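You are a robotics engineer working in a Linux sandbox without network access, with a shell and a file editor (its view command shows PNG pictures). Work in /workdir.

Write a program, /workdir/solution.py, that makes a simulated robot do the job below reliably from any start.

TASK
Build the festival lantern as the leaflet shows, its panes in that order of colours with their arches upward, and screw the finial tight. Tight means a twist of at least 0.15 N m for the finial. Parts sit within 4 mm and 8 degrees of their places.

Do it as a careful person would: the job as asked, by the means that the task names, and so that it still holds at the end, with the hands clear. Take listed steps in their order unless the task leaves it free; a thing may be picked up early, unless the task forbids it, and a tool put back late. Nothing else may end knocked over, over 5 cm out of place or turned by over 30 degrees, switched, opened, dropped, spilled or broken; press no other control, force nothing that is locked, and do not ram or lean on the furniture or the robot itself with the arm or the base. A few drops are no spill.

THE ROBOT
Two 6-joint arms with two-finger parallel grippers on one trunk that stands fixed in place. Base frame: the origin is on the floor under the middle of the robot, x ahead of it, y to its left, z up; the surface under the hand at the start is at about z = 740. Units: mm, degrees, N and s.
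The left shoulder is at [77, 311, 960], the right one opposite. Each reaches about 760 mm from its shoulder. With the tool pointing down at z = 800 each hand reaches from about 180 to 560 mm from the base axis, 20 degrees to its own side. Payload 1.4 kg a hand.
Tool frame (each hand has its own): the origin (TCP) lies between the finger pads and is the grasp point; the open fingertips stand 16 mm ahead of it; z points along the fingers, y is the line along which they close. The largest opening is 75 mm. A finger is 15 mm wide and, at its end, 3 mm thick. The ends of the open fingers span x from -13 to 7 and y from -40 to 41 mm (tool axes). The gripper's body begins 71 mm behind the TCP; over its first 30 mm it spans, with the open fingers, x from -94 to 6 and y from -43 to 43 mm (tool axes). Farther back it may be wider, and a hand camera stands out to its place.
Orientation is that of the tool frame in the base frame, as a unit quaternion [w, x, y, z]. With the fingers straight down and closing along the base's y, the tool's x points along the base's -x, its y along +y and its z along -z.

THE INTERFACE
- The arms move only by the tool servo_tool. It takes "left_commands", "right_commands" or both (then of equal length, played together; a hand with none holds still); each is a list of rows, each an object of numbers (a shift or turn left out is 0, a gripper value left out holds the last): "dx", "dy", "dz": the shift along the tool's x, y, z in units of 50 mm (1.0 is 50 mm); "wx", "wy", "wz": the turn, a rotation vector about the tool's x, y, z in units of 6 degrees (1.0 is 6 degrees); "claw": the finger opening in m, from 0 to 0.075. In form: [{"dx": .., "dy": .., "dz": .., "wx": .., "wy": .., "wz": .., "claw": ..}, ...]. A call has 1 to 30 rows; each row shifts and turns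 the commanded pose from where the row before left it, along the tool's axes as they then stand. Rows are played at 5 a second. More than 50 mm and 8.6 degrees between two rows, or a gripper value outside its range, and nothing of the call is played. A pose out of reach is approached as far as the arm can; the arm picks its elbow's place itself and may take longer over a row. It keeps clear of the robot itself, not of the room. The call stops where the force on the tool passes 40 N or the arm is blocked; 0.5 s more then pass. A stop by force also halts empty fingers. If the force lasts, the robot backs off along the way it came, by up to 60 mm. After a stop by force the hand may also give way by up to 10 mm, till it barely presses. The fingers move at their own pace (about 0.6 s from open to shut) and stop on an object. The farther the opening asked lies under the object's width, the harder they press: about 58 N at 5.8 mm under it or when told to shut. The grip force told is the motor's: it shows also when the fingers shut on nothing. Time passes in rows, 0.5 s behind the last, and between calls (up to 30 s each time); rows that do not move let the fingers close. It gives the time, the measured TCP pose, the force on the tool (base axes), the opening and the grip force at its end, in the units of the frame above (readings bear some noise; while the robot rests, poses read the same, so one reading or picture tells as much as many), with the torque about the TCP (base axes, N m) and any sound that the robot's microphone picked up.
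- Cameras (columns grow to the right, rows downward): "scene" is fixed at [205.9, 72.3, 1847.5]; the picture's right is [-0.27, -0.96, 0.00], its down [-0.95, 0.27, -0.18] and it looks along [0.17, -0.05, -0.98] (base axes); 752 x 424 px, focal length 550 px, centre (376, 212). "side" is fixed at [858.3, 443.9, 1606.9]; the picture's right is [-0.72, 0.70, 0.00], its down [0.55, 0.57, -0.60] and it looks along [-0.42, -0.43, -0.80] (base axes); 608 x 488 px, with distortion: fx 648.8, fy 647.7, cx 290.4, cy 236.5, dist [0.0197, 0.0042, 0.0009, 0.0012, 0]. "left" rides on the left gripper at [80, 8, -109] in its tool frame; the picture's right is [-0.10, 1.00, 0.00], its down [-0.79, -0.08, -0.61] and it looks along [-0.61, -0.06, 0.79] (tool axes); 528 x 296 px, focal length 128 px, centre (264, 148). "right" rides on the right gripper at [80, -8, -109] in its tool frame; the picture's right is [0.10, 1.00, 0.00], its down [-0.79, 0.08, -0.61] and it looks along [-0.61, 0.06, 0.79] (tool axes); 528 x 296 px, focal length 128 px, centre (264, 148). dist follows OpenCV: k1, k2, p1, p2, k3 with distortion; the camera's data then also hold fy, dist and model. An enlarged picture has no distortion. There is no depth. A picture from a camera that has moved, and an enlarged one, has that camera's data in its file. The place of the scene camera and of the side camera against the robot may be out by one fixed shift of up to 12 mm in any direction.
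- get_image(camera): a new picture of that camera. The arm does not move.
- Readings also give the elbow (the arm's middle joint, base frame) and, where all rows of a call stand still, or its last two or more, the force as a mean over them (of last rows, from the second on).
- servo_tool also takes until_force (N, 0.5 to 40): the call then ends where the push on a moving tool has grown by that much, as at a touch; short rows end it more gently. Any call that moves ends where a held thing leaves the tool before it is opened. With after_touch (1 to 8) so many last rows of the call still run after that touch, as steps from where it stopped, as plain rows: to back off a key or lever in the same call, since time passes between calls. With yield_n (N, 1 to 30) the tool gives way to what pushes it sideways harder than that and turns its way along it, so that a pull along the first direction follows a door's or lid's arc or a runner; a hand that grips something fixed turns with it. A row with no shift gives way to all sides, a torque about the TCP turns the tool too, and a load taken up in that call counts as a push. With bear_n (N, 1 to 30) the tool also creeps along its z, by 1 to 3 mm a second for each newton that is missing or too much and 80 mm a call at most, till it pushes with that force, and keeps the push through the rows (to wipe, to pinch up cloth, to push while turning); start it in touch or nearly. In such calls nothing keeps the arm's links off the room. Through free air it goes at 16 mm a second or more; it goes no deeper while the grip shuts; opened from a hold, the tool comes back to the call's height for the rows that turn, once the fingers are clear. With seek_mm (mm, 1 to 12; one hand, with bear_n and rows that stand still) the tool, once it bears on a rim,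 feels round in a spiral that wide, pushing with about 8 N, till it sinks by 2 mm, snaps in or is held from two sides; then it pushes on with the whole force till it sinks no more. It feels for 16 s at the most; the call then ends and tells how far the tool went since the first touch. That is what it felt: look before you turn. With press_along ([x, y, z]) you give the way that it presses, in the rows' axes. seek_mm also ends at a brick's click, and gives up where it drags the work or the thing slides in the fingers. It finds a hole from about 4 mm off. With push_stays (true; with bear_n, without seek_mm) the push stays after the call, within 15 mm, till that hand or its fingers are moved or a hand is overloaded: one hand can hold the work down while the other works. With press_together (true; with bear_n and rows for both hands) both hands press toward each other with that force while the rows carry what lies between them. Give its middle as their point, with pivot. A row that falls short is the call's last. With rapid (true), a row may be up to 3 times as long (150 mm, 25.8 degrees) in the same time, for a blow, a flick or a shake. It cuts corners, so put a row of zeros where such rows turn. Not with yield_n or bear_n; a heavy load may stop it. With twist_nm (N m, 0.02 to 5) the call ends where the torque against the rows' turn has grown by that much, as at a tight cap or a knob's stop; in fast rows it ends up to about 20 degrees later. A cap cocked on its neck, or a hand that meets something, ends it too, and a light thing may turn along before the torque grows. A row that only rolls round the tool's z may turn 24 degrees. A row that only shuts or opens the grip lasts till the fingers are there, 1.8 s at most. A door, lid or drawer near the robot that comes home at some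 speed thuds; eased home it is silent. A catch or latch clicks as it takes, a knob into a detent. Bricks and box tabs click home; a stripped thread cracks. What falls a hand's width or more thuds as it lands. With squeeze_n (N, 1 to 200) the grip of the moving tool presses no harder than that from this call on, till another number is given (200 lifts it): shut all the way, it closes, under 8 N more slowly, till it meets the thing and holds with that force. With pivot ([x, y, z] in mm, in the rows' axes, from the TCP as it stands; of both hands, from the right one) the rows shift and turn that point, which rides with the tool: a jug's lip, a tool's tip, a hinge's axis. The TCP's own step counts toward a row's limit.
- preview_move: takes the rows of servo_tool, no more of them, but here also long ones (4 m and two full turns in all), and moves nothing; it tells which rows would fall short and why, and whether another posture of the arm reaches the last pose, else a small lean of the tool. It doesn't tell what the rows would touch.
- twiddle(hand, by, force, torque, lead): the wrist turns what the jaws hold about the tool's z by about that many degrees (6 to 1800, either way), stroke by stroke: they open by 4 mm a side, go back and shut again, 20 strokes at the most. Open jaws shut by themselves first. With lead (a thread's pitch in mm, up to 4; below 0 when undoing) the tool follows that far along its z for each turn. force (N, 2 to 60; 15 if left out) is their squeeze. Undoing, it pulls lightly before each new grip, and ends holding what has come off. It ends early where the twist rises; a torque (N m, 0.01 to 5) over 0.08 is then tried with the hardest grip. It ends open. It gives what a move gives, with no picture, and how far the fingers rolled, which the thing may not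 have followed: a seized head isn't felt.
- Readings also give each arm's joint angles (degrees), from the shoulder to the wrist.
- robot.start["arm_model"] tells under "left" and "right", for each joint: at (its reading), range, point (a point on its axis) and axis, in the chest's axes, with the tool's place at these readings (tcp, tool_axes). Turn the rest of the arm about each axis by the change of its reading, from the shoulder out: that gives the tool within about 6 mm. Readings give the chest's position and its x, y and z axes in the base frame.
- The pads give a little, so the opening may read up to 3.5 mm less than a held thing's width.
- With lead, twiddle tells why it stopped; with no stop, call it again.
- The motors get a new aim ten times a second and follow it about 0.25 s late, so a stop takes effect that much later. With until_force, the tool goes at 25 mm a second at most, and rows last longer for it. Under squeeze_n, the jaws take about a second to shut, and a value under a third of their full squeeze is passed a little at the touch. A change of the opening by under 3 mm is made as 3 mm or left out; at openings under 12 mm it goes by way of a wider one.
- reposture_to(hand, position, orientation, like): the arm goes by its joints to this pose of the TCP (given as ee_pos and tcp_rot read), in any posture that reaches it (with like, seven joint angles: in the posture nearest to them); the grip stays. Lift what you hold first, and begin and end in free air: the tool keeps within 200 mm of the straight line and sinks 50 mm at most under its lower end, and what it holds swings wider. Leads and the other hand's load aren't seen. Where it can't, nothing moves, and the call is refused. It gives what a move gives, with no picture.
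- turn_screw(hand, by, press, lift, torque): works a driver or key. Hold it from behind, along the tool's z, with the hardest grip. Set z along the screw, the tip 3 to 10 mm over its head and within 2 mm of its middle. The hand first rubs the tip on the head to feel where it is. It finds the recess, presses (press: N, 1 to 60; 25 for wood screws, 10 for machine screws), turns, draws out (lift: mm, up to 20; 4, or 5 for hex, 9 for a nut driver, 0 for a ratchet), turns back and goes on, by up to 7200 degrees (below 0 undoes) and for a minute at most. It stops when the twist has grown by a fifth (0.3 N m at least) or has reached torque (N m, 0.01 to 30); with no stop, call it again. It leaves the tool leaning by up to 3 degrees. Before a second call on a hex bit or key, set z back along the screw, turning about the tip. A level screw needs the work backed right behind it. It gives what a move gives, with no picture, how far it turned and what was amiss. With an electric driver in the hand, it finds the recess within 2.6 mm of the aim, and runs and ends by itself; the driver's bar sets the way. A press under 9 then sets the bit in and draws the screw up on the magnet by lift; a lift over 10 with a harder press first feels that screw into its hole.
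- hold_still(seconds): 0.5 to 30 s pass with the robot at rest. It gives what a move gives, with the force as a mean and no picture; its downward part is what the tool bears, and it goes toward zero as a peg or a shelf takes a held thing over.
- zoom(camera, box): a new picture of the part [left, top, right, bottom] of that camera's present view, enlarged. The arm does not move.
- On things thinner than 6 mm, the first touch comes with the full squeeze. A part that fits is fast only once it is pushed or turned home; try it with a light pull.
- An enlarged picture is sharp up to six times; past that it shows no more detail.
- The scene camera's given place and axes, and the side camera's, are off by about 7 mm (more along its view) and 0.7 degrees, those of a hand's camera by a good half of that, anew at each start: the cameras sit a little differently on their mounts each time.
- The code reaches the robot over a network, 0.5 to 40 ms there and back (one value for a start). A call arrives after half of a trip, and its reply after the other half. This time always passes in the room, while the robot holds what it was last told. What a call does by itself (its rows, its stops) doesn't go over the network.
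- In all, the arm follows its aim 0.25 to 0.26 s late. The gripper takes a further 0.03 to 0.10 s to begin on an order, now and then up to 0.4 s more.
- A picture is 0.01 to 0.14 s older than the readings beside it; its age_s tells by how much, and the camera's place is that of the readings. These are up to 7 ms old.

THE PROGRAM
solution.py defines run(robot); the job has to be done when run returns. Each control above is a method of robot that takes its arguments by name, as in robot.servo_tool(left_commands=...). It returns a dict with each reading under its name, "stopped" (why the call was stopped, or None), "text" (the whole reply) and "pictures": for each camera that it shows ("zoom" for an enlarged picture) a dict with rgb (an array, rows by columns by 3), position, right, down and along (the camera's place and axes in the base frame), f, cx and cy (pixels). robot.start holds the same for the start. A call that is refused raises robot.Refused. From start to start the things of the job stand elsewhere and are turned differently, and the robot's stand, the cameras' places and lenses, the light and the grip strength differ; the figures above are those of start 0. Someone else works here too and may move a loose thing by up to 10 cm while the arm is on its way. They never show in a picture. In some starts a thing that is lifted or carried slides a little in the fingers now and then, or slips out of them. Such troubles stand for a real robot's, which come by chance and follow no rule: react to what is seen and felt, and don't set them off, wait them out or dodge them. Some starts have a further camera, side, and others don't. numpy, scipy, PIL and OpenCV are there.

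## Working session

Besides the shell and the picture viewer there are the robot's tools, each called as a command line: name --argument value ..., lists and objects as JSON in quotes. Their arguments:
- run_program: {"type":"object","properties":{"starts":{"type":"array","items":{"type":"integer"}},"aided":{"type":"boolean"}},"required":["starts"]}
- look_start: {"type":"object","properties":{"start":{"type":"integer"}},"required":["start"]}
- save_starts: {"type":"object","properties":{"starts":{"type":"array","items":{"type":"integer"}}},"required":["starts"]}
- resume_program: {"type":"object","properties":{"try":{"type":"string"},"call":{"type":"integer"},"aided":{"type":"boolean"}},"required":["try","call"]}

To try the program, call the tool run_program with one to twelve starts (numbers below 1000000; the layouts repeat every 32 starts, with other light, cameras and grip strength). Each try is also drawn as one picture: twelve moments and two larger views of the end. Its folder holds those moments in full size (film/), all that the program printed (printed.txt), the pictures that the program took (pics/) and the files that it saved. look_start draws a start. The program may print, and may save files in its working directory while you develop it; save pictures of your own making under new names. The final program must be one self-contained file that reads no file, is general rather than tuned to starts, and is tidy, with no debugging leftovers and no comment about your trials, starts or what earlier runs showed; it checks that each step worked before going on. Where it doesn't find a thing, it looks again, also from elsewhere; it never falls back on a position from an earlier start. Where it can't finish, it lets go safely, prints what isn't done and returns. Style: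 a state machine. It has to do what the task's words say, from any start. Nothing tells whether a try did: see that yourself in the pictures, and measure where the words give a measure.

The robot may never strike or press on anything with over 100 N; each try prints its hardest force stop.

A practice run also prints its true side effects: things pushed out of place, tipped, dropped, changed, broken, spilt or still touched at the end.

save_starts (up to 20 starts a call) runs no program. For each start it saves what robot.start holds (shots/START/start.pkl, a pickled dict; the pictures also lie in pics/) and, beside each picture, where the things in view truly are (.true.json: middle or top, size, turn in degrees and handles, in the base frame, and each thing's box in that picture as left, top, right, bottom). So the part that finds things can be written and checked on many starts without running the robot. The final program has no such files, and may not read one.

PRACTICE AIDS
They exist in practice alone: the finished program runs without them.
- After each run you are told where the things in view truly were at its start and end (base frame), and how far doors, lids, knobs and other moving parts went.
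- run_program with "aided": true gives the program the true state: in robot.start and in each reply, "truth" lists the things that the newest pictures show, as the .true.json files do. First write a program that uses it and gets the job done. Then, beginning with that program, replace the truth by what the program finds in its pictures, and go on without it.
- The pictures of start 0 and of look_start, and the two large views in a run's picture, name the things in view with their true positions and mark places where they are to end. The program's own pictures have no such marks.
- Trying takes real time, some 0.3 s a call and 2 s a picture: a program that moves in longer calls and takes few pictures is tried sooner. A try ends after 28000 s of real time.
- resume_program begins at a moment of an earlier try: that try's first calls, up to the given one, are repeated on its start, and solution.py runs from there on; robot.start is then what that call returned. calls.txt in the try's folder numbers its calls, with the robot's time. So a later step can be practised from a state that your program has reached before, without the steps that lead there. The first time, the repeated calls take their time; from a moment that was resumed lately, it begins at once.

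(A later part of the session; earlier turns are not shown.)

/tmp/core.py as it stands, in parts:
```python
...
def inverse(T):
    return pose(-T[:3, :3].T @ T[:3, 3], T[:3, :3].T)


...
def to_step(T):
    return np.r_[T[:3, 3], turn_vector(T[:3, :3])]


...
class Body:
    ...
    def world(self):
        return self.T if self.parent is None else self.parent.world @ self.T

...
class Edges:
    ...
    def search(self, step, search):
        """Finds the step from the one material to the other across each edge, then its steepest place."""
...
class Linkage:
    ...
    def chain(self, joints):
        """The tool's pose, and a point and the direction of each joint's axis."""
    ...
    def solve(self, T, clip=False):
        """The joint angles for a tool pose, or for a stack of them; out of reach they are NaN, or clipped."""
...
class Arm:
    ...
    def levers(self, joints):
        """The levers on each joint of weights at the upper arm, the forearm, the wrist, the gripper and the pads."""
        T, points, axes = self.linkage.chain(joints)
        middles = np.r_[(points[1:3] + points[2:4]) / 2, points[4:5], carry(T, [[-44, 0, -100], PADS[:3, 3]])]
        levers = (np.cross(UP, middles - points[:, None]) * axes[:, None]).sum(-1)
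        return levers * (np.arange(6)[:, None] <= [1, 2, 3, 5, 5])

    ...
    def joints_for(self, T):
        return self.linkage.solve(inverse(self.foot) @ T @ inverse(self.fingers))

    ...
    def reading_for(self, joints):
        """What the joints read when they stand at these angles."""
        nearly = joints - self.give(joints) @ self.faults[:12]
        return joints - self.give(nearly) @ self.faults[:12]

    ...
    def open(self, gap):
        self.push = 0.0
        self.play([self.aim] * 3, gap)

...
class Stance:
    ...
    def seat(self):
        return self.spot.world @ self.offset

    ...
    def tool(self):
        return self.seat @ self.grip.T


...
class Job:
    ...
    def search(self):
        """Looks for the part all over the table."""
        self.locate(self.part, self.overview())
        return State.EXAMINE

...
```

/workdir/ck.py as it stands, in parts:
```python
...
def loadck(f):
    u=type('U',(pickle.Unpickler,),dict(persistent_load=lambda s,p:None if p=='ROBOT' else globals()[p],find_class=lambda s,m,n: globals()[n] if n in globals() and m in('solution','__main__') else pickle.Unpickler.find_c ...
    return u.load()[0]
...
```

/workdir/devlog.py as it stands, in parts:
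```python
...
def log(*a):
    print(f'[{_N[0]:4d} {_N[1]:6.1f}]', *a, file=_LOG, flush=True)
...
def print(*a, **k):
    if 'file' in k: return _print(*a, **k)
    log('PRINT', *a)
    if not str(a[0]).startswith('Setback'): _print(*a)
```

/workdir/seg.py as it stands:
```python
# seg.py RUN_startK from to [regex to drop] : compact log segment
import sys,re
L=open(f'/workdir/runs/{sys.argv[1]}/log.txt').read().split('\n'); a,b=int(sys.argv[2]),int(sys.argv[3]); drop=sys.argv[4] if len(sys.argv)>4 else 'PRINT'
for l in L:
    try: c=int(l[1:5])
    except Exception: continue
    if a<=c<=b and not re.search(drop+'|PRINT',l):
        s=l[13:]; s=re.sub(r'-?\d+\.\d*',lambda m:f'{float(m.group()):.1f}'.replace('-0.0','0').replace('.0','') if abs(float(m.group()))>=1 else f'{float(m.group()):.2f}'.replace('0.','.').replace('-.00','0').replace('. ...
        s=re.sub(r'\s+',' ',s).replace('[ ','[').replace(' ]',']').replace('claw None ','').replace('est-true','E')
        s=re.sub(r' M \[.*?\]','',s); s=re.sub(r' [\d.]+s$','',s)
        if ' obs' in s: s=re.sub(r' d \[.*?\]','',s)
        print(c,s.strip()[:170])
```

View /workdir/v/a.png

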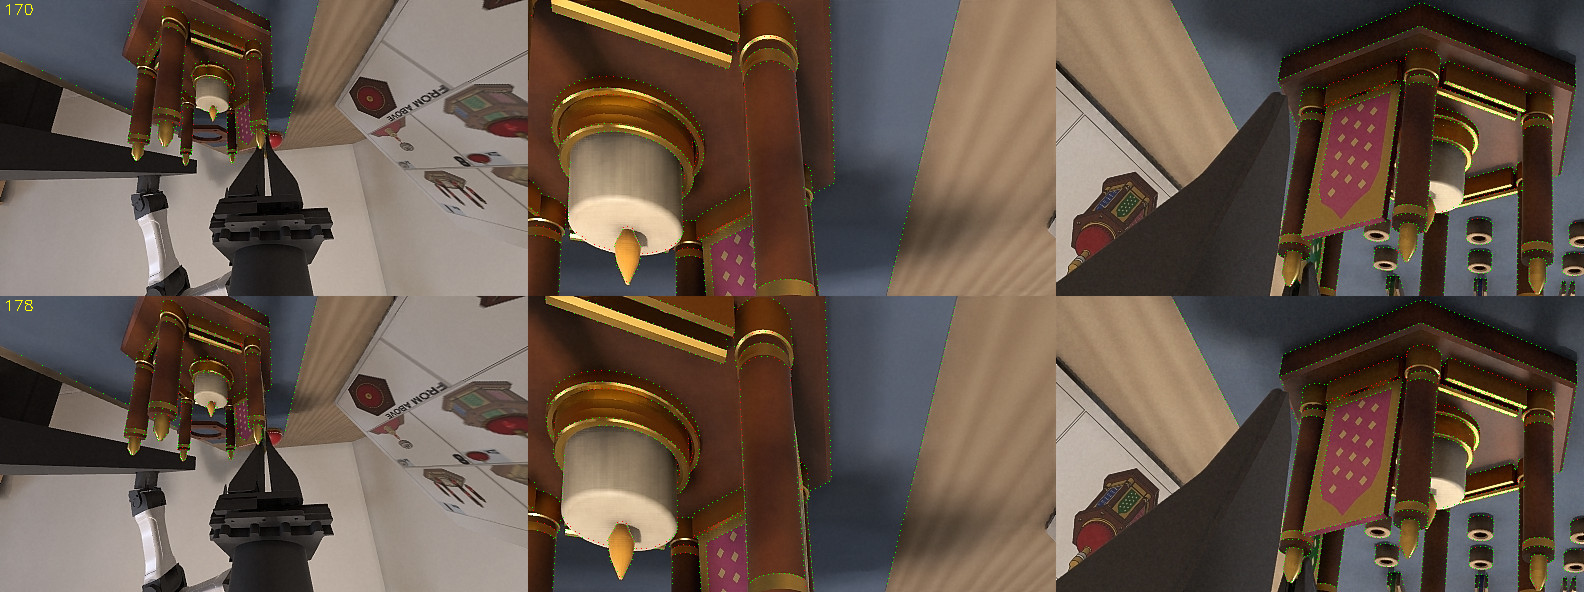

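```bash
cd /workdir; cat ck.py; ls runs/045_start101/ck0[5-7]*; grep -A12 "^\[ 59[2]" runs/045_start101/log.txt | sed 's/  */ /g' | cut -c1-220 | head -14
```

```text
from rf import *
import io,zlib
def _pset(s, d): Part.__init__(s, d['name']); s.__dict__.update(d)
Part.__setstate__=_pset
def loadck(f):
    u=type('U',(pickle.Unpickler,),dict(persistent_load=lambda s,p:None if p=='ROBOT' else globals()[p],find_class=lambda s,m,n: globals()[n] if n in globals() and m in('solution','__main__') else pickle.Unpickler.find_class(s,m,n)))(io.BytesIO(zlib.decompress(open(f,'rb').read())))
    return u.load()[0]
def anyck(run): return loadck(sorted(glob.glob(f'/workdir/runs/{run}/ck*'))[1])
runs/045_start101/ck0548_choose.pkl
runs/045_start101/ck0548_fetch.pkl
runs/045_start101/ck0567_fit.pkl
runs/045_start101/ck0779_recover.pkl
runs/045_start101/ck0786_fit.pkl
[ 592 611.3] play l n3 claw None tcp [ 60.69 -2.33 120.52] err [ 2.78 -0.61 -0.99] 0.25 F [-2.9 0.5 0.4] M [ 0. 0.01 -0.01] gap 3.2 g31.8
[ 595 611.3] obs157 l tcp [ 61.09 -1.97 121.25] d [-0.2 0.4 -0.79 -0.17 -0.07 0.09] sup 1669/0.82 1.0s
[ 595 611.3] green [61.64 -1.39 34.48] ax[-0.5 0.55] | est-true [0.27 0.02 0.47] tilt 1 moved [ 0.04 -0.06 -0.09 -0.03 -0.01 0.02] sup 23/0.76
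[ 596 613.3] play l n2 claw None tcp [ 61.95 -2. 122.39] err [ 2.37 -0.26 -2.11] 0.41 F [-0.5 0.5 -0.2] M [0.03 0.02 0.02] gap 3.2 g32.3
[ 599 613.3] obs158 l tcp [ 61.61 -2.07 122. ] d [ 0.21 -0.34 0.34 0.05 -0.01 -0.07] sup 1670/0.82 0.9s
[ 599 613.3] green [62.9 -2.44 35.18] ax[-1.01 1.26] | est-true [ 0.14 -0.49 0.16] tilt 2 moved [ 0.05 0.74 -0.06 0.58 -0.01 -0.01] sup 38/0.77
[ 600 615.4] play l n3 claw None tcp [ 63.07 -3.83 123.39] err [ 2.84 -0.95 0.06] 0.22 F [-1.8 0.3 -0.6] M [-0.01 -0.02 0.01] gap 3.2 g32.1
[ 603 615.4] obs159 l tcp [ 64.2 -3.34 123.34] d [ 0.41 1.12 -0.28 -0.09 -0.05 -0.03] sup 1708/0.83 1.1s
[ 603 615.4] green [65.37 -1.57 36.86] ax[-0.96 -0.14] | est-true [-0.35 0.32 0.86] tilt 1 moved [-0.02 -0.82 0.33 -0.54 0.03 -0.02] sup 48/0.85
[ 604 617.6] play l n3 claw None tcp [ 63.5 -3.12 121.98] err [ 2.1 -0.48 -3.24] 0.68 F [ 1.8 -0.3 -0.6] M [-0.01 -0.01 -0.04] gap 3.2 g32.1
[ 607 617.6] obs160 l tcp [ 63.03 -3.89 121.39] d [-0.19 -0.46 0.95 0.14 0.11 0.03] sup 1674/0.81 1.2s
[ 607 617.6] green [63.53 -2.75 34.93] ax[-0.49 0.3 ] | est-true [ 0.16 -0.52 0.92] tilt 1 moved [ 0.01 0.29 0.03 0.22 -0.02 -0.01] sup 52/0.89
[ 608 620.0] play l n3 claw None tcp [ 62.96 -1.58 120.82] err [ 2.44 0.86 -3.82] 0.70 F [ 2.2 -1.6 0.4] M [ 0.06 -0.01 -0.01] gap 3.2 g32.2
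```

```bash
cd /workdir; export OMP_NUM_THREADS=1 OPENBLAS_NUM_THREADS=1; cat > /tmp/a.py <<'EOF'
import sys; sys.path.insert(0,'/workdir'); sys.argv=sys.argv[:1]
from ck import *
np.set_printoptions(precision=2,suppress=True,linewidth=200)
for f in ('ck0567_fit','ck0779_recover'):
    j=loadck(f'/workdir/runs/045_start101/{f}.pkl'); a=j.arm
    print('sag',a.sag,'sense',a.sense,'\nfaults',a.faults[:12],'\njoints',a.joints, 'load',a.levers(a.joints)@[1,1,.6,.9,0]/100)
    print('way',j.put.way,j.put.seat[:3,3],j.part.world[:3,3])
    T=a.tool.T; q=a.joints_for(T); print('roundtrip',q-a.joints, to_step(inverse(a.read)@a.linkage.chain(a.reading_for(q))[0]))
    print('ik',to_step(inverse(a.read)@a.linkage.chain(a.linkage.solve(a.read))[0]))
EOF
python3 /tmp/a.py 2>&1 | tail -20
```

```text
sag [-0.1  -0.34  0.26 -0.15 -0.18 -0.  ] sense [ 1.    1.    1.   -1.    1.   -0.61] 
faults [-1.05 -0.92  1.82 -6.74 -1.38 -2.7   0.05  0.02  0.34  0.24 -0.1   0.1 ] 
joints [ 23.77  52.49  58.15  50.57  53.79 -59.5 ] load [ 0.   12.03  5.75  0.74  0.33 -0.  ]
way [array([ 0.,  0., 15.]), array([-18.,  -0.,  19.])] [57.6   0.21 16.13] [38.51  4.45 37.23]
roundtrip [-0.02 -0.02  0.02 -0.01 -0.    0.  ] [ 0.22  0.13 -0.3  -0.03 -0.01 -0.04]
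ik [ 0.11  0.06 -0.15 -0.01 -0.   -0.02]
sag [ 0.05 -1.    1.   -1.   -0.1   0.05] sense [ 1.   -1.    1.   -1.    0.83  1.  ] 
faults [-1.29 -0.89  2.59 -7.36 -1.75 -2.56  0.05  0.03  0.31  0.28 -0.12  0.1 ] 
joints [ 23.53  56.77  52.67  51.14  54.01 -61.15] load [ 0.   12.4   5.77  0.75  0.33 -0.  ]
way [array([ 0.,  0., 15.]), array([-18.,  -0.,  19.])] [57.6   0.05 16.11] [60.08  0.08 28.06]
roundtrip [-0.02 -0.02  0.02 -0.01 -0.    0.  ] [ 0.23  0.14 -0.31 -0.03 -0.01 -0.04]
ik [ 0.12  0.07 -0.15 -0.01 -0.   -0.02]
```

```bash
cd /workdir; python3 seg.py 045_start101 556 592 'obs|FIND' | cut -c1-120 | head -24; python3 - <<'EOF'
import re,numpy as np,glob
# per run: calls spent in each fit of a pane, and outcome
for s in range(96,108):
    L=open(f'/workdir/runs/045_start{s}/log.txt').read().split('\n'); out=[]; put=None
    for i,l in enumerate(L):
        m=re.search(r'\| put (\w) at \[(.*?)\] tilt(\d+) w4 c([\d.]+) q\[(.*?)\]',l)
        if m: put=m
        if re.search(r'STATE fit (green|blue|pink)',l) and put:
            c0=int(l[1:5]); k=next(x for x in L[i+1:] if 'STATE' in x); q=put.group(5).split(); xy=[int(float(v)) for v in put.group(2).split()[:2]]
            out.append(f"{put.group(1)}{xy[0]},{xy[1]} e{float(q[2]):.0f} c{float(put.group(4)):.0f}:{int(k[1:5])-c0}{'' if 'release' in k else '!'}")
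    print(s,' | '.join(out))
EOF
```

```text
557 green [-25 352 0] ax[-.05 .07] | E [-.04 .06 0] tilt 0 moved [0 0 0 .03 -.13 .02] sup 25/.79
558 play l n6 claw 0 {'squeeze_n': 30} tcp [-24.6 353.6 87.2] err [1.6 .40 -.45] .26 F [.30 -.50 2] gap 3.2 g31.9
559 play l n5 tcp [-24.4 353.7 101.8] err [1.8 .21 -1.9] .59 F [.40 .10 -1.2] gap 3.2 g31.5
560 play l n5 tcp [-24.7 352.9 119.1] err [1.4 -.58 -1.6] .68 F [.50 -1.1 -1] gap 3.2 g32
562 green [-26.6 352.6 31.6] ax[.54 -.10] | E [-.18 .56 .58] tilt 1 moved [-.08 .13 .10 .10 .10 .08] sup 39/.67
562 STATE carry green sb0 rt1572
564 play l n54 tcp [39.4 -.42 123.3] err [-.36 -.19 -.23] .08 F [.10 0 -.20] gap 3.2 g32.5
567 green [38.5 4.5 37.2] ax[.26 -.93] | E [-.30 -.25 1.2] tilt 1 moved [-.28 -1.3 .98 -.97 .21 .24] sup 96/.72
567 STATE fit green sb0 rt1606
568 play l n3 tcp [40.1 -.50 119.9] err [.39 .34 -2.3] .44 F [1.8 -.90 .30] gap 3.2 g32.4
571 green [38.9 .92 33.2] ax[.23 -.23] | E [.05 -.26 1.2] tilt 1 moved [-.08 -.25 -.01 -.17 .07 .07] sup 80/.72
572 play l n2 tcp [40.6 -1.2 121.6] err [.93 -.09 -2] .25 F [-1.3 -.20 -1.2] gap 3.2 g32.2
575 green [40.6 .39 35.8] ax[-.05 -.34] | E [-.48 .13 .82] tilt 1 moved [-.01 -.31 .05 -.24 0 -.03] sup 87/.79
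576 play l n2 tcp [41.8 -1.2 123.4] err [1.8 .18 -1.7] .38 F [-1.1 .30 -.60] gap 3.2 g32.1
579 green [41.8 -.47 37.1] ax[-.11 -.06] | E [-.29 .48 1.1] tilt 1 moved [-.04 .33 -.02 .25 .02 .01] sup 90/.79
580 play l n2 tcp [40.6 -.90 121] err [1.4 .34 -3.3] .72 F [.60 -.60 .10] gap 3.2 g32.1
583 green [39.8 1.1 34.9] ax[.20 -.62] | E [-.01 .59 .92] tilt 1 moved [.01 -.55 .26 -.38 .02 .01] sup 84/.76
584 play l n6 tcp [60.6 -2.9 120.1] err [1.9 -.71 -1.1] .33 F [-1.4 .70 -.30] gap 3.2 g31.9
587 green [66.3 2.7 33.6] ax[-.47 -.46] | E [-.07 .33 1.6] tilt 1 moved [-.03 -.13 .04 -.13 .03 .04] sup 46/.84
588 play l n4 tcp [59.7 0 119.2] err [1.5 1.6 -3.2] .72 F [1.7 .10 -.60] gap 3.2 g31.6
591 green [59.5 .05 32.3] ax[-.30 1] | E [.24 -.20 .33] tilt 2 moved [-.01 1.4 -.83 1 .01 -.01] sup 19/.81
592 play l n3 tcp [60.7 -2.3 120.5] err [2.8 -.61 -.99] .25 F [-2.9 .50 .40] gap 3.2 g31.8
96 
97 l29,-50 e61 c17:19 | l58,0 e52 c9:26! | l58,0 e51 c16:32 | l-28,-49 e69 c4:20 | l29,50 e73 c4:44 | l-57,0 e84 c4:10! | l-25,352 e101 c3:27! | l-100,352 e124 c3:51! | l-25,272 e94 c4:12! | l-100,272 e114 c7:9! | l50,272 e63 c8:9 | l-57,-1 e84 c11:28 | l-29,50 e83 c4:28
98 r29,-50 e109 c6:28 | l58,0 e65 c21:47 | l-28,-49 e57 c7:16 | l29,50 e70 c6:20 | l-57,0 e71 c6:16 | l-29,49 e55 c9:20
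99 l58,0 e61 c24:18!
100 r29,-50 e112 c12:16 | l-28,-49 e76 c6:28 | l-28,49 e67 c5:28 | l-28,49 e67 c5:4 | l-28,49 e67 c5:15 | l-57,0 e69 c5:24 | l57,0 e53 c17:19 | l57,0 e53 c17:4 | l57,0 e53 c17:15 | l29,50 e57 c6:48
101 l29,-50 e63 c19:47 | l58,0 e50 c12:212! | l58,0 e50 c19:228! | l-25,352 e99 c3:15 | l58,0 e63 c17:232!
102 l29,-50 e71 c20:31 | l58,0 e68 c20:27 | l-28,-50 e55 c6:64 | l29,49 e59 c5:104 | l-57,0 e73 c5:24 | l-28,50 e71 c5:44
103 r29,-49 e101 c12:16 | l58,0 e58 c32:43 | l-28,-50 e52 c9:24 | l29,49 e65 c7:34 | l29,49 e65 c7:12 | l-57,0 e53 c8:44 | l-57,0 e53 c8:12 | r-28,50 e98 c7:16
104 r29,-50 e106 c6:20 | l58,0 e59 c18:15 | l-28,-50 e58 c8:32 | l29,49 e73 c6:36 | l-57,0 e60 c5:48
105 r29,-50 e118 c6:20 | l58,0 e64 c7:16 | l-28,-50 e67 c5:20 | l29,50 e79 c4:20 | l-56,0 e86 c4:20 | l-28,49 e85 c5:24
106 r29,-50 e108 c6:20 | l58,0 e48 c11:20 | l-28,-50 e52 c6:44 | l29,50 e63 c5:48 | l-57,0 e74 c5:28 | l-28,50 e73 c5:20
107 l29,-49 e64 c21:67! | l56,2 e67 c20:63
```

```bash
cd /workdir; python3 seg.py 045_start104 815 1400 'obs|moved \[|play' | cut -c1-190 | head -70
```

```text
815 STATE release green sb0 rt2286
817 STATE check green sb0 rt2297
823 STATE choose green sb0 rt2306
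823 STATE plan pink sb0 rt2306
823 take l at [50 352 0] tilt20 w4 c3.3 q[0 44 76 61 70 -89] | put l at [-28 49 16] tilt20 w4 c6.7 q[43 52 57 66 109 73]
823 STATE fetch pink sb0 rt2307
837 STATE carry pink sb0 rt2348
838 STOPPED stopped in row 17 (left hand): the held thing left the tool; the commanded pose is now the measured one
838 TEXT heard: thud
838 SETBACK carry the left arm was stopped: stopped in row 17 (left hand): the held thing left the tool; the commanded pose is now the measured one
838 STATE recover pink sb1 rt2358
839 STATE search pink sb1 rt2361
848 FIND find_part True pink [-64.1 171.5 29.4] ax[-55.4 -4.5] | E [-1.7 1.1 9] tilt 90 z-.24 perched True moved 94.1
848 STATE examine pink sb1 rt2382
854 FIND find_near False pink [-64.1 171.5 29.4] ax[-55.4 -4.5] | E [-1.7 1.1 9] tilt 90 z-.24 perched True moved 0
854 STATE search pink sb2 rt2399
862 FIND find_part True pink [-62.2 169.8 10.1] ax[-57 -5.6] | E [-1.1 -1.4 .11] tilt 90 z0 perched False moved 9.3
862 STATE examine pink sb2 rt2414
868 DOUBTFUL ['pillar [57.1 32.9 16.1] ax[-.15 .04] | E [-.03 -.06 .08] tilt 0']
868 FIND find_near True pink [-61.7 171.3 9.6] ax[-57 -5.9] | E [-.46 -.05 -.49] tilt 90 z0 perched True moved 1.6
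868 STATE choose pink sb2 rt2432
868 STATE examine pink sb2 rt2432
871 DOUBTFUL ['bead [53.2 245.1 6] ax[37 -7]']
874 FIND find_near True pillar [57.4 32.7 15.8] ax[-.10 .10] | E [.28 -.20 -.19] tilt 0 z1 perched False moved .40
876 STATE choose pink sb2 rt2453
876 STATE examine pink sb2 rt2453
882 FIND find_near False bead [53.2 245.1 6] ax[37 -7] z.75 perched True moved 0
882 STATE search pink sb3 rt2467
890 FIND find_part False bead [53.2 245.1 6] ax[37 -7] z.75 perched True moved 0
897 FIND find_part True bead [-107.4 275.6 12.5] ax[57.3 1.1] z0 perched False moved 161.1
897 STATE examine pink sb3 rt2495
904 FIND find_near False bead [-107.4 275.6 12.5] ax[57.3 1.1] z0 perched False moved 0
904 STATE search pink sb4 rt2516
912 FIND find_part False bead [-107.4 275.6 12.5] ax[57.3 1.1] z0 perched False moved 0
919 FIND find_part True bead [-93.5 274.7 12.6] ax[-57.2 3.8] z0 perched False moved .70
919 STATE examine pink sb4 rt2552
926 FIND find_near False bead [-93.5 274.7 12.6] ax[-57.2 3.8] z0 perched False moved 0
926 STATE search pink sb5 rt2577
934 FIND find_part False bead [-93.5 274.7 12.6] ax[-57.2 3.8] z0 perched False moved 0
941 FIND find_part True bead [-93 274.6 12.6] ax[-57 5.3] z0 perched False moved .50
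941 STATE examine pink sb5 rt2604
948 FIND find_near False bead [-93 274.6 12.6] ax[-57 5.3] z0 perched False moved 0
948 STATE search pink sb6 rt2626
956 FIND find_part False bead [-93 274.6 12.6] ax[-57 5.3] z0 perched False moved 0
963 FIND find_part True bead [-93 354 12.6] ax[-57.3 -1.5] z0 perched False moved 78.6
963 STATE examine pink sb6 rt2658
970 FIND find_near False bead [-93 354 12.6] ax[-57.3 -1.5] z0 perched False moved 0
970 STATE search pink sb7 rt2679
978 FIND find_part False bead [-93 354 12.6] ax[-57.3 -1.5] z0 perched False moved 0
985 FIND find_part True bead [-107.3 275.4 12.6] ax[57.3 1.8] z0 perched False moved 78.2
985 STATE examine pink sb7 rt2712
992 FIND find_near False bead [-107.3 275.4 12.6] ax[57.3 1.8] z0 perched False moved 0
992 STATE search pink sb8 rt2732
1000 FIND find_part False bead [-107.3 275.4 12.6] ax[57.3 1.8] z0 perched False moved 0
1007 FIND find_part True bead [-93.2 275.5 12.6] ax[-57.2 2.9] z0 perched False moved .30
1007 STATE examine pink sb8 rt2759
1014 FIND find_near False bead [-93.2 275.5 12.6] ax[-57.2 2.9] z0 perched False moved 0
1014 STATE search pink sb9 rt2779
1022 FIND find_part False bead [-93.2 275.5 12.6] ax[-57.2 2.9] z0 perched False moved 0
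1029 FIND find_part True bead [-92.8 275.1 12.6] ax[-57.3 -.58] z0 perched False moved .90
1029 STATE examine pink sb9 rt2814
1036 FIND find_near False bead [-92.8 275.1 12.6] ax[-57.3 -.58] z0 perched False moved 0
1036 STATE search pink sb10 rt2835
1044 FIND find_part False bead [-92.8 275.1 12.6] ax[-57.3 -.58] z0 perched False moved 0
1051 FIND find_part True bead [-107.3 275.4 12.6] ax[57.3 1.6] z0 perched False moved .60
1051 STATE examine pink sb10 rt2865
1058 FIND find_near False bead [-107.3 275.4 12.6] ax[57.3 1.6] z0 perched False moved 0
1058 STATE search pink sb11 rt2884
1066 FIND find_part False bead [-107.3 275.4 12.6] ax[57.3 1.6] z0 perched False moved 0
1073 FIND find_part True bead [-93.2 274.5 12.6] ax[-57.2 2.8] z0 perched False moved .80
```

```bash
cd /workdir; grep "FIND" runs/045_start104/log.txt | head -7 | sed 's/  */ /g' | cut -c1-170; ls runs/045_start104/pics | head -12; python3 - <<'EOF'
import cv2,glob,numpy as np
fs=sorted(glob.glob('/workdir/runs/045_start104/pics/*zoom*.png'))[:6]
a=[cv2.imread(f) for f in fs]
im=np.vstack([np.hstack(a[0:2]),np.hstack(a[2:4]),np.hstack(a[4:6])])
cv2.imwrite('/workdir/v/a.png',im)
EOF
```

```text
[ 10 8.5] FIND find_part True dome [-150.66 -316.45 1.95] ax[-0.65 2.27] | est-true [-0.17 -0.67 1.91] tilt 0 z1.00 perched True moved 349.1 3s
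[ 10 8.5] FIND find_part True ring [ 13.29 -198.97 7.96] ax[ 0.09 -0.05] | est-true [-1.7 1.02 7.96] tilt 0 z1.00 perched False moved 199.6 2s
[ 10 8.5] FIND find_part True candle [-177.97 -67.13 0. ] ax[ 0. -0.01] | est-true [ 0.03 -0.13 0. ] tilt 0 z1.00 perched False moved 190.2 2s
[ 10 8.5] FIND find_part True holder [-205.43 48.86 4.08] ax[-15.61 7.25] | est-true [-0.6 -1.13 5.61] tilt 20 z0.95 perched True moved 213.5 3s
[ 10 8.5] FIND find_part False bead [0. 0. 0.] ax[0. 0.] z1.00 perched False moved 0.0 3s
[ 10 8.5] FIND find_part False finial [0. 0. 0.] ax[0. 0.] z1.00 perched False moved 0.0 2s
[ 10 8.5] FIND find_part False bead [0. 0. 0.] ax[0. 0.] z1.00 perched False moved 0.0 0s
000_left.json
000_left.png
000_right.json
000_right.png
000_scene.json
000_scene.png
000_side.json
000_side.png
001_scene.json
001_scene.png
005_scene.json
005_scene.png
```

View /workdir/v/a.png

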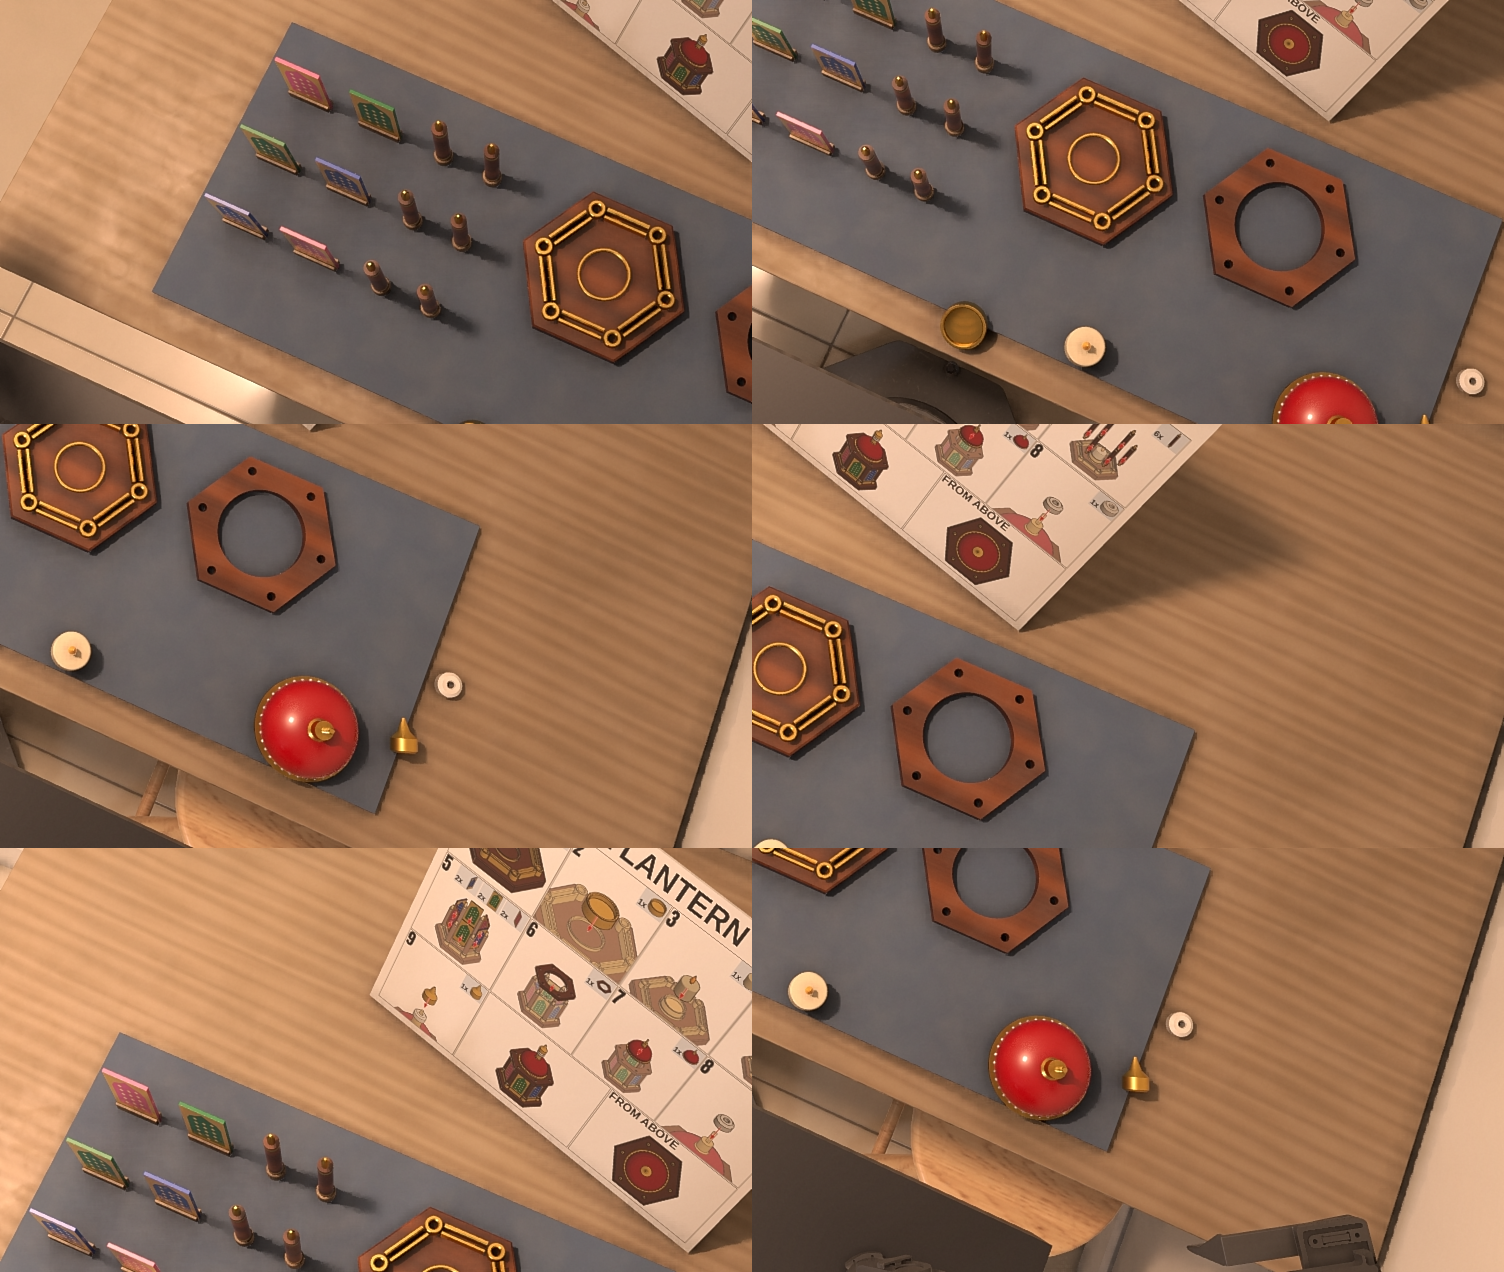

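```bash
cd /workdir; cat src/g_find.py
```

```text
# ---------------------------------------------------------------------------- finding things

UPRIGHT, UPSIDE_DOWN, LYING = np.eye(3), turn([180, 0, 0]), turn([0, 90, 0])
RESTS = {   # the ways each part can lie on even ground
    'holder': [UPRIGHT, UPSIDE_DOWN, LYING], 'candle': [UPRIGHT, LYING], 'pillar': [LYING, UPRIGHT],
    'ring': [UPRIGHT, UPSIDE_DOWN], 'dome': [UPRIGHT, turn([0, 140, 0])], 'bead': [UPRIGHT, LYING, UPSIDE_DOWN],
    'finial': [UPRIGHT, LYING, turn([0, 121, 0])], **{colour: [LYING] for colour in PANE_COLOURS},
}
DIRECTIONS = np.array([polar(math.sqrt(1 - z * z), 137.508 * k, z) for k, z in enumerate(np.linspace(-0.993, 0.993, 140))])
RANDOM = np.random.default_rng(0)


class Part(Body):
    """A loose part. Its origin is in the middle of its underside."""

    def __init__(self, name, T=None, steady=False):
        super().__init__(name, SOLIDS[name], T)
        self.steady = steady    # in a stand or in the lantern, so that it can serve as a landmark
        self.known = steady     # seen from near by since it last came to rest
        self.perched = False    # not lying as it would on even ground
        self.middle = self.solids[0].middle
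        self.skin = np.concatenate([solid.skin(3.0) for solid in self.solids])
        self.radius = np.linalg.norm(self.skin - self.middle, axis=1).max()
        self.corners = self.skin[np.unique((self.skin @ DIRECTIONS.T).argmax(0))]
        self.half_width = self.skin[:, 1].max()
        self.blur = 0.35 / self.half_width
        self.flip = pose(2 * self.middle, UPSIDE_DOWN)  # changes its two ends over

    @property
    def centre(self):
        return carry(self.world, self.middle)

    @property
    def berth(self):
        """What a hand keeps clear of: its skin, but more round a pillar in the lantern, which jumps out at a touch."""
        return self.skin + 1.5 * unit(self.skin * [1, 1, 0]) * (self.name == 'pillar' and self.parent is not None)

    def doubt(self, shift, tilt, spin=None, about=None):
        """A covariance of its pose, for shifts along the world's axes and turns about its middle or another point."""
        frame = pose(self.middle if about is None else about, self.world[:3, :3].T)
        return scatter(frame, np.r_[np.broadcast_to(shift, 3), tilt, tilt, tilt if spin is None else spin])

    def doubt_in_hand(self, slide):
        """A covariance of its pose between two finger pads, where it can slide up or down and pivot."""
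        play = 0.2 * slide
        return self.doubt((0, 0, slide), 0) + scatter(inverse(self.T) @ PADS, [play, 0.2, play, 0.3, 1.6 * slide, 0.3])

    def height_over_ground(self, T):
        points = carry(T, self.skin)
        return float((points[:, 2] - ground(points)).min())

    def slide_from(self, T):
        """How far its ends lie from where they would at another pose."""
        ends = [np.zeros(3), 2 * self.middle]
        return float(np.linalg.norm(carry(self.T, ends) - carry(T, ends), axis=1).max())

    def alike(self, A, B):
        """Whether it lies about the same way at two poses."""
        across = abs(A[:3, 0] @ B[:3, 0]) if self.name in PANE_COLOURS else 1.0
        return norm(carry(A - B, self.middle)) < 7 and min(A[:3, 2] @ B[:3, 2], across) > 0.94

    @staticmethod
    def pinched(T, nominal):
        """The pose nearest to T that flat pads allow a part which they could hold at a nominal pose; in the tool's frame."""
        nominal = inverse(PADS) @ nominal
        return PADS @ from_step(to_step(inverse(PADS) @ T @ inverse(nominal)) * [1, 0, 1, 0, 1, 0]) @ nominal

    def level(self, within):
        """Sets it exactly as it would rest if it lies nearly so on even ground, and tells whether it does."""
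        axis, points = self.T[:3, 2], carry(self.T, self.skin)
        if np.ptp(ground(points[points[:, 2] < points[:, 2].min() + 0.4 * self.radius])) > 0:
            return False
        for rest in sorted(RESTS[self.name], key=lambda rest: abs(math.acos(rest[2, 2]) - math.acos(np.clip(axis[2], -1, 1)))):
            goal = np.r_[unit(axis[:2]) * norm(rest[:2, 2]), rest[2, 2]]
            rotation = swing_onto(axis, goal) @ self.T[:3, :3]
            if self.name in PANE_COLOURS:
                rotation = swing_onto(rotation[:, 1], rotation[:, 1] * [1, 1, 0]) @ rotation
            if norm(turn_vector(rotation @ self.T[:3, :3].T)) < within:
                self.T = pose(self.centre - rotation @ self.middle, rotation)
                return True
        return False

    def guises(self):
        """Its pose, and for the bead and the ring also the one with its two ends changed over; the more upright first."""
        poses = [self.T] + [self.T @ self.flip] * (self.name in ('bead', 'ring'))
        return [T for T in poses if T[2, 2] > max(each[2, 2] for each in poses) - 1]

    def land(self, eye):
        """Shifts it along the line of sight till it rests on the ground, for pictures tell little of distance."""
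        sight = unit(self.centre - eye)
        self.T = shifted(self.T, sight * np.clip(self.height_over_ground(self.T) / max(-sight[2], 0.5), -8, 8))

    def resting(self, place, rotation):
        """Its pose on the ground with its middle over this place, leaning on the mat's edge where it would."""
        beyond = np.r_[MAT_LOW - place[:2], place[:2] - MAT_HIGH]
        axis = [(0, -1, 0), (1, 0, 0), (0, 1, 0), (-1, 0, 0)][beyond.argmax()]
        poses = []
        for lean in (0, 5, 9, 14, 19, 25) if -3 < beyond.max() < self.radius else (0,):
            leaning = turn(np.multiply(axis, lean)) @ rotation
            T = pose(np.r_[place[:2], 0] - leaning @ self.middle, leaning)
            poses.append(shifted(T, -self.height_over_ground(T) * UP))
        return min(poses, key=lambda T: carry(T, self.middle)[2])


def ground(points):
    """The height of the table, the mat or the lantern's base under each point."""
    flat = np.asarray(points)[..., :2]
    on_base = (np.abs(flat @ np.array([polar(1, angle)[:2] for angle in (0, 60, 120)]).T) < 76).all(-1)
    return np.where(on_base, FLOOR_Z, np.where(((flat > MAT_LOW) & (flat < MAT_HIGH)).all(-1), 0.0, TABLE_Z))


def find_board(view, height):
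    """The board's pose in the frame of the view's camera, from the outline of its blue mat at about this height."""
    cell = 6.0
    x, y = np.mgrid[0:1000:cell, -900:900:cell]
    pixels = view.project(np.stack([x, y, np.full_like(x, height)], -1))
    blue = np.tanh(likelihood(view.colour(pixels), MATERIAL['mat']) - 1.0) * view.inside(pixels)
    best = (-np.inf, None)
    for yaw in range(-30, 31, 2):
        around = np.mgrid[-50:51, -90:91].transpose(1, 2, 0) * cell @ turn([0, 0, yaw])[:2, :2]
        beyond = np.maximum(MAT_LOW - around, around - MAT_HIGH).max(-1)
        shape = np.where(beyond < 0, 1.0, -1.0) * (np.abs(beyond) < 40)
        score = cv2.filter2D(blue.astype(np.float32), -1, shape.astype(np.float32), borderType=cv2.BORDER_CONSTANT)
        i = np.unravel_index(score.argmax(), score.shape)
        best = max(best, (score[i], spun(yaw, (x[i], y[i], height))), key=lambda pair: pair[0])
    return best[1]


def find_leaflet(view):
    """The leaflet's pose, from its pale lower outline against the table."""
    outline = np.concatenate([np.linspace(a, b, 30) for a, b in (LEAFLET[:2], LEAFLET[[1, 2]], LEAFLET[[0, 3]])])
    outline = outline[outline[:, 2] < 200]
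    inward = 7 * np.where(outline[:, 2:] == 0, unit(LEAFLET[3] - LEAFLET[0]), -np.sign(outline * [0, 1, 0]))
    places = np.mgrid[130:280:5, -150:151:6, TABLE_Z:TABLE_Z + 1].reshape(3, -1).T
    best = (-np.inf, None)
    for yaw in range(-22, 23, 2):
        pixels = [view.project(places[:, None] + carry(spun(yaw), outline + side * inward)) for side in (1, -1)]
        inner, outer = (np.tanh((view.colour(each) @ [-1, 1, 0] + 0.44) / 0.08) for each in pixels)
        score = ((inner - outer) * view.inside(pixels[0]) * view.inside(pixels[1])).sum(1)
        best = max(best, (score.max(), spun(yaw, places[score.argmax()])), key=lambda pair: pair[0])
    return best[1]


def window(view, centre, radius, cells):
    """A square grid of pixels over what lies within a radius of a point, and the size in mm of one of its cells there."""
    far = max(carry(inverse(view.camera.world), centre)[2], radius)
    middle = view.project(centre)
    half = radius * view.f / far * math.hypot(1, norm(middle - view.centre) / view.f)
    steps = np.linspace(-half, half, cells)
    return middle + np.stack(np.meshgrid(steps, steps), -1), 2 * half / (cells - 1) * far / view.f


def evidence(views, part, others, cells=72):
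    """How much of a part's area in the views (in mm²) looks like it rather than like what lies behind; and that area."""
    good = area = 0.0
    for view in views:
        pixels, cell = window(view, part.centre, 1.12 * part.radius, cells)
        pixels = pixels[view.inside(pixels)]
        depth, material, _ = view.cast([part], pixels)
        pixels, material, depth = (each[np.isfinite(depth)] for each in (pixels, material, depth))
        behind_depth, behind, _ = view.cast(others, pixels)
        shows = (depth < behind_depth) & (KIN[material] != KIN[behind])
        if shows.any():
            good += float(testimony(view.colour(pixels[shows][None])[0], material[shows], behind[shows]).sum()) * cell ** 2
            area += int(shows.sum()) * cell ** 2
    return good, area


def borne_out(part, match, views, others):
    """Whether the views show a part where a match has put it: by its edges, or by fewer of them and its colours."""
    if match.shows(part):
        return True
    good, area = evidence(views, part, others)
    return match.support(part)[1] > 0.2 and good > 0.6 * max(area, 50.0)


def belied(part, view, others):
    """Whether a view shows the background where it ought to show a part."""
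    sight = part.centre - view.camera.world[:3, 3]
    if part.name in PANE_COLOURS and abs(unit(sight) @ part.world[:3, 0]) < 0.4:    # glare takes its colour away
        return False
    good, area = evidence([view], part, others, 40)
    return area > max(700.0, 120 * (norm(sight) / view.f) ** 2) and good < (0 if part.name == 'pillar' else -0.3) * area


def blame(view, scene, marks, suspects):
    """Moves that one of some bodies, each with how far it may be off, by which the marks fit a view best; or none."""
    def fit():
        slack = {body: np.multiply(doubt, 0.04) for body, doubt in suspects.items()}
        return Match([view], scene, slack, [4], marks).support()[0], [body.T for body in suspects]

    def restore(poses):
        for body, T in zip(suspects, poses):
            body.T = T

    start = [body.T for body in suspects]
    outcomes = [(1.1 * fit()[0] + 5, start)]
    for body, doubt in suspects.items():
        restore(start)
        Match([view], scene, {body: doubt}, [24, 16, 10, 6, 4], marks)
        outcomes.append(fit())
    restore(max(outcomes, key=lambda outcome: outcome[0])[1])


def likely_places(view, part, others):
    """Places on the table where a view has the part's colours and the other models do not explain them."""
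    cell = 3.0
    x, y = np.mgrid[-240:340:cell, -700:480:cell]
    points = np.stack([x, y, ground(np.stack([x, y], -1)) + 8.0], -1)
    pixels = view.project(points)
    shows = view.inside(pixels)
    if not shows.any():
        return []
    behind, colour = view.cast(others, pixels[shows])[1], view.colour(pixels)[shows]
    materials = {int(material) for solid in part.solids for material in solid.material} - {MATERIAL['finger'], MATERIAL['bore']}
    gain = np.zeros(x.shape, np.float32)
    gain[shows] = np.max([testimony(colour, material, behind) for material in materials], 0) * (behind != MATERIAL['other'])
    spot, around = (cv2.GaussianBlur(np.maximum(gain, 0), (0, 0), size * part.radius / cell) for size in (0.45, 1.3))
    gain = spot - around
    places = []
    while len(places) < 4 and gain.max() > 0.03:
        i = np.unravel_index(gain.argmax(), gain.shape)
        places.append((float(gain[i]), view, points[i]))
        gain[np.hypot(x - x[i], y - y[i]) < 1.3 * part.radius] = 0
    return places


@functools.cache
def aspects(name):
    """For each of the DIRECTIONS: points that show on a part from there, their materials, and the area that they cover."""
    part, found = Part(name), []
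    square = 2 * (np.outer(np.arange(2500) + 0.5, [0.7548777, 0.5698403]) % 1) - 1
    for direction in DIRECTIONS:
        eye = part.middle + 600 * direction
        rays = unit(part.middle + part.radius * square @ swing_onto(UP, direction)[:, :2].T - eye)
        depth, material, _ = cast([part], eye, rays)
        hits = np.flatnonzero(np.isfinite(depth))
        i = np.resize(hits, 96)
        found.append((eye + depth[i, None] * rays[i], material[i], 4 * part.radius ** 2 * len(hits) / len(rays)))
    return [np.array(each) for each in zip(*found)]


class Clues:
    """How far the colours round a place in a view speak for each material of a part, rather than for the other things."""

    CELLS = 120

    def __init__(self, view, part, others, place, reach):
        self.view, self.part, self.eye = view, part, view.camera.world[:3, 3]
        self.far = norm(place - self.eye)
        pixels, _ = window(view, place, reach, self.CELLS)
        self.corner, self.cell = pixels[0, 0], pixels[0, 1, 0] - pixels[0, 0, 0]
        self.depth, behind = (each.reshape(self.CELLS, -1) for each in view.cast(others, pixels.reshape(-1, 2))[:2])
        colour, shows = view.colour(pixels), view.inside(pixels)
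        shows[[0, -1]] = shows[:, [0, -1]] = False
        self.votes = np.zeros((len(MATERIAL), self.CELLS, self.CELLS))
        for material in np.unique(aspects(part.name)[1]):
            self.votes[material] = cv2.GaussianBlur(testimony(colour, material, behind), (0, 0), 0.6) * shows

    def score(self, poses):
        """For each of many poses, the area (in mm²) that speaks for it less the area that speaks against it."""
        points, materials, areas = aspects(self.part.name)
        eyes = np.einsum('nji,nj->ni', poses[:, :3, :3], self.eye - poses[:, :3, 3]) - self.part.middle
        k = (eyes @ DIRECTIONS.T).argmax(1)
        points = carry_each(poses, points[k])
        column, row = np.clip(np.rint((self.view.project(points) - self.corner) / self.cell), 0, self.CELLS - 1).astype(int).T
        shows = np.linalg.norm(points - self.eye, axis=2) < self.depth[row.T, column.T] + 2
        return (self.votes[materials[k], row.T, column.T] * shows).mean(1) * areas[k] * self.far ** 2 / (eyes ** 2).sum(1)


def varied(poses, doubt, count):
    """So many poses at random round each of these, with this covariance."""
    steps = RANDOM.multivariate_normal(np.zeros(6), doubt, len(poses) * count)
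    return np.repeat(poses, count, 0) @ poses_of(steps[:, :3], turns_of(steps[:, 3:]))


def heights(part, poses):
    """How high a part is over the ground at each of many poses."""
    corners = carry_each(poses, part.corners)
    return (corners[..., 2] - ground(corners)).min(1)


def climb(clues, part, poses, doubt, flips=False):
    """Varies the most promising of many poses till they suit the clues. Gives the best few that differ, with their scores."""
    def scores(poses):
        height = heights(part, poses) * (part.parent is None)
        afloat = np.maximum(height, 0) * (len(clues) > 1)
        poses[:, 2, 3] += afloat - height
        return sum(each.score(poses) for each in clues) / len(clues) * (1 - np.minimum(afloat, 12) / 120)

    score = scores(poses)
    for k, share in enumerate(np.geomspace(1, 0.1, 14)):
        best = np.argsort(-score)[:64]
        poses = poses[best]
        if flips and k == 6:
            poses[40:] = poses[:24] @ part.flip
        tries = varied(poses, share ** 2 * doubt, 12)
        tries[::12] = poses
        score = scores(tries).reshape(-1, 12)
        poses, score = tries[12 * np.arange(len(poses)) + score.argmax(1)], score.max(1)
    found = []
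    for i in np.argsort(-score)[:40]:
        if score[i] > 0.7 * score.max() > 0 and not any(part.alike(poses[i], T) for _, T in found):
            found.append((float(score[i]), poses[i]))
    return found[:5]


def likely_poses(views, part, others, place, spread, guesses=()):
    """The poses, with their scores, in which a part may rest within spread of a place; then the best for each rest."""
    def strewn(rotations):
        poses = poses_of(place + RANDOM.normal(0, spread / 2, (len(rotations), 3)) - rotations @ part.middle, rotations)
        poses[:, 2, 3] -= heights(part, poses)
        return poses

    clues = [Clues(view, part, others, place, part.radius + 1.3 * spread) for view in views]
    rests, shift = RESTS[part.name], 1.5 + part.radius / 18
    level = [strewn(turns_of(RANDOM.uniform(0, 360, (700, 1)) * UP) @ rest) for rest in rests]
    doubt = scatter(pose(part.middle), [shift] * 3 + [10] * 3)
    poses = level + [strewn(Rotation.from_quat(RANDOM.normal(size=(1500, 4))).as_matrix())]
    poses += [guesses, varied(np.array(guesses), doubt, 200)] if len(guesses) else []
    found = climb(clues, part, np.concatenate(poses), doubt, True)
    for rest, poses in zip(rests, level) if len(views) > 1 else ():
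        best = climb(clues, part, poses, scatter(pose(part.middle, rest.T), [shift, shift, 0.01, 0.01, 0.01, 10]))[:1]
        found += [each for each in best if not any(part.alike(each[1], T) for _, T in found)]
    return found


def settle(views, part, others, loose=()):
    """Matches a resting part to views, freely and then as on even ground. Keeps the better; gives how well it is borne out."""
    def match(shift, tilt, searches):
        if len(views) == 1:
            part.land(views[0].camera.world[:3, 3])
        free = {part: part.doubt(shift, tilt, 8), **{view.camera: [0.5, 0.5, 0.5, 0.1, 0.1, 0.1] for view in loose}}
        return Match(views, others + [part], free, searches, [part] + others[:4] * bool(loose), 3.0)

    def score(match):
        (good, area), edges = evidence(views, part, others, 110), match.support(part, 2.0)[1]
        least = max(0.35 * area, min(0.25 * part.radius, 0.6 * part.half_width) * part.radius)
        unusual = part.name == 'holder' and part.T[2, 2] < 0.8
        return good * math.sqrt(edges) * (good > least and edges > 0.35) * (0.8 if unusual else 1.0)

    match((3, 3, 2), 6, [10, 7])
    best = (score(match((2, 2, 1.5), 5, [5, 4])), part.T, True)
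    if part.level(45 if len(views) == 1 else 8) and (len(views) == 1 or abs(part.height_over_ground(part.T)) < 4):
        match((2, 2, 0.5), 0.2, [7, 5])
        best = max(best, (1.12 * score(match((1, 1, 0.3), 0.2, [4])), part.T, False), key=lambda each: each[0])
    return best


def keep_best(part, candidates, others):
    """Gives a part the best of some poses, each with the views that suggest it. Tells whether any is borne out."""
    best = (0.0, part.T, part.perched)
    for views, part.T in candidates:
        best = max(best, settle(views, part, others, views[1:]), key=lambda each: each[0])
    _, part.T, part.perched = best
    part.T = part.guises()[0]
    return best[0] > 0


def find_near(views, part, others, guesses=()):
    """Works out how a part rests near where it is thought to be, from views of that place. Tells whether it is there."""
    poses = likely_poses(views, part, others, part.centre, 22, [part.T, *guesses])
    return keep_best(part, [(views, T) for T in [part.T] + [T for _, T in poses]], others)


def find_part(views, part, others, ruled_out=()):
    """Searches views of the table for a part, except at some places. Sets its pose and tells whether it was found."""
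    places, poses = list(ruled_out), []
    for _, _, place in sorted((each for view in views for each in likely_places(view, part, others)), key=lambda each: -each[0]):
        if len(places) < 6 + len(ruled_out) and all(norm((place - other)[:2]) > 0.6 * part.radius for other in places):
            places.append(place)
            view = min(views, key=lambda view: np.abs(view.project(place) / view.size - 0.5).max())
            poses += [(score, [view], T) for score, T in likely_poses([view], part, others, place, 0.3 * part.radius + 4)[:3]]
    return keep_best(part, [each[1:] for each in sorted(poses, key=lambda each: -each[0])[:8]], others)


def find_in_hand(views, part, others, before):
    """Works out how a part has slid in the fingers since it had a pose there. Tells whether the views bear that out."""
    hand, guesses = part.parent.world, [part.T]
    poses = varied(np.array([hand @ before]), part.doubt_in_hand(9), 1500)
    clues = [Clues(view, part, others, part.centre, part.radius + 25) for view in views]
    guesses += [part.pinched(inverse(hand) @ T, before) for _, T in climb(clues, part, poses, part.doubt_in_hand(3))]
    guesses += [part.T @ part.flip] * (part.name == 'pillar')
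    best = (0.0, guesses[0])
    for T in guesses:
        part.T = T
        count, edges = Match(views, others + [part], {part: part.doubt_in_hand(3)}, [11, 7, 4], [part]).support(within=2.0)
        good, area = evidence(views, part, others)
        if good > 0.35 * area and edges > 0.4 and count > 10:
            best = max(best, (good * edges * (1.15 if T is guesses[0] else 1), part.T), key=lambda pair: pair[0])
    part.T = best[1]
    return best[0] > 0
```

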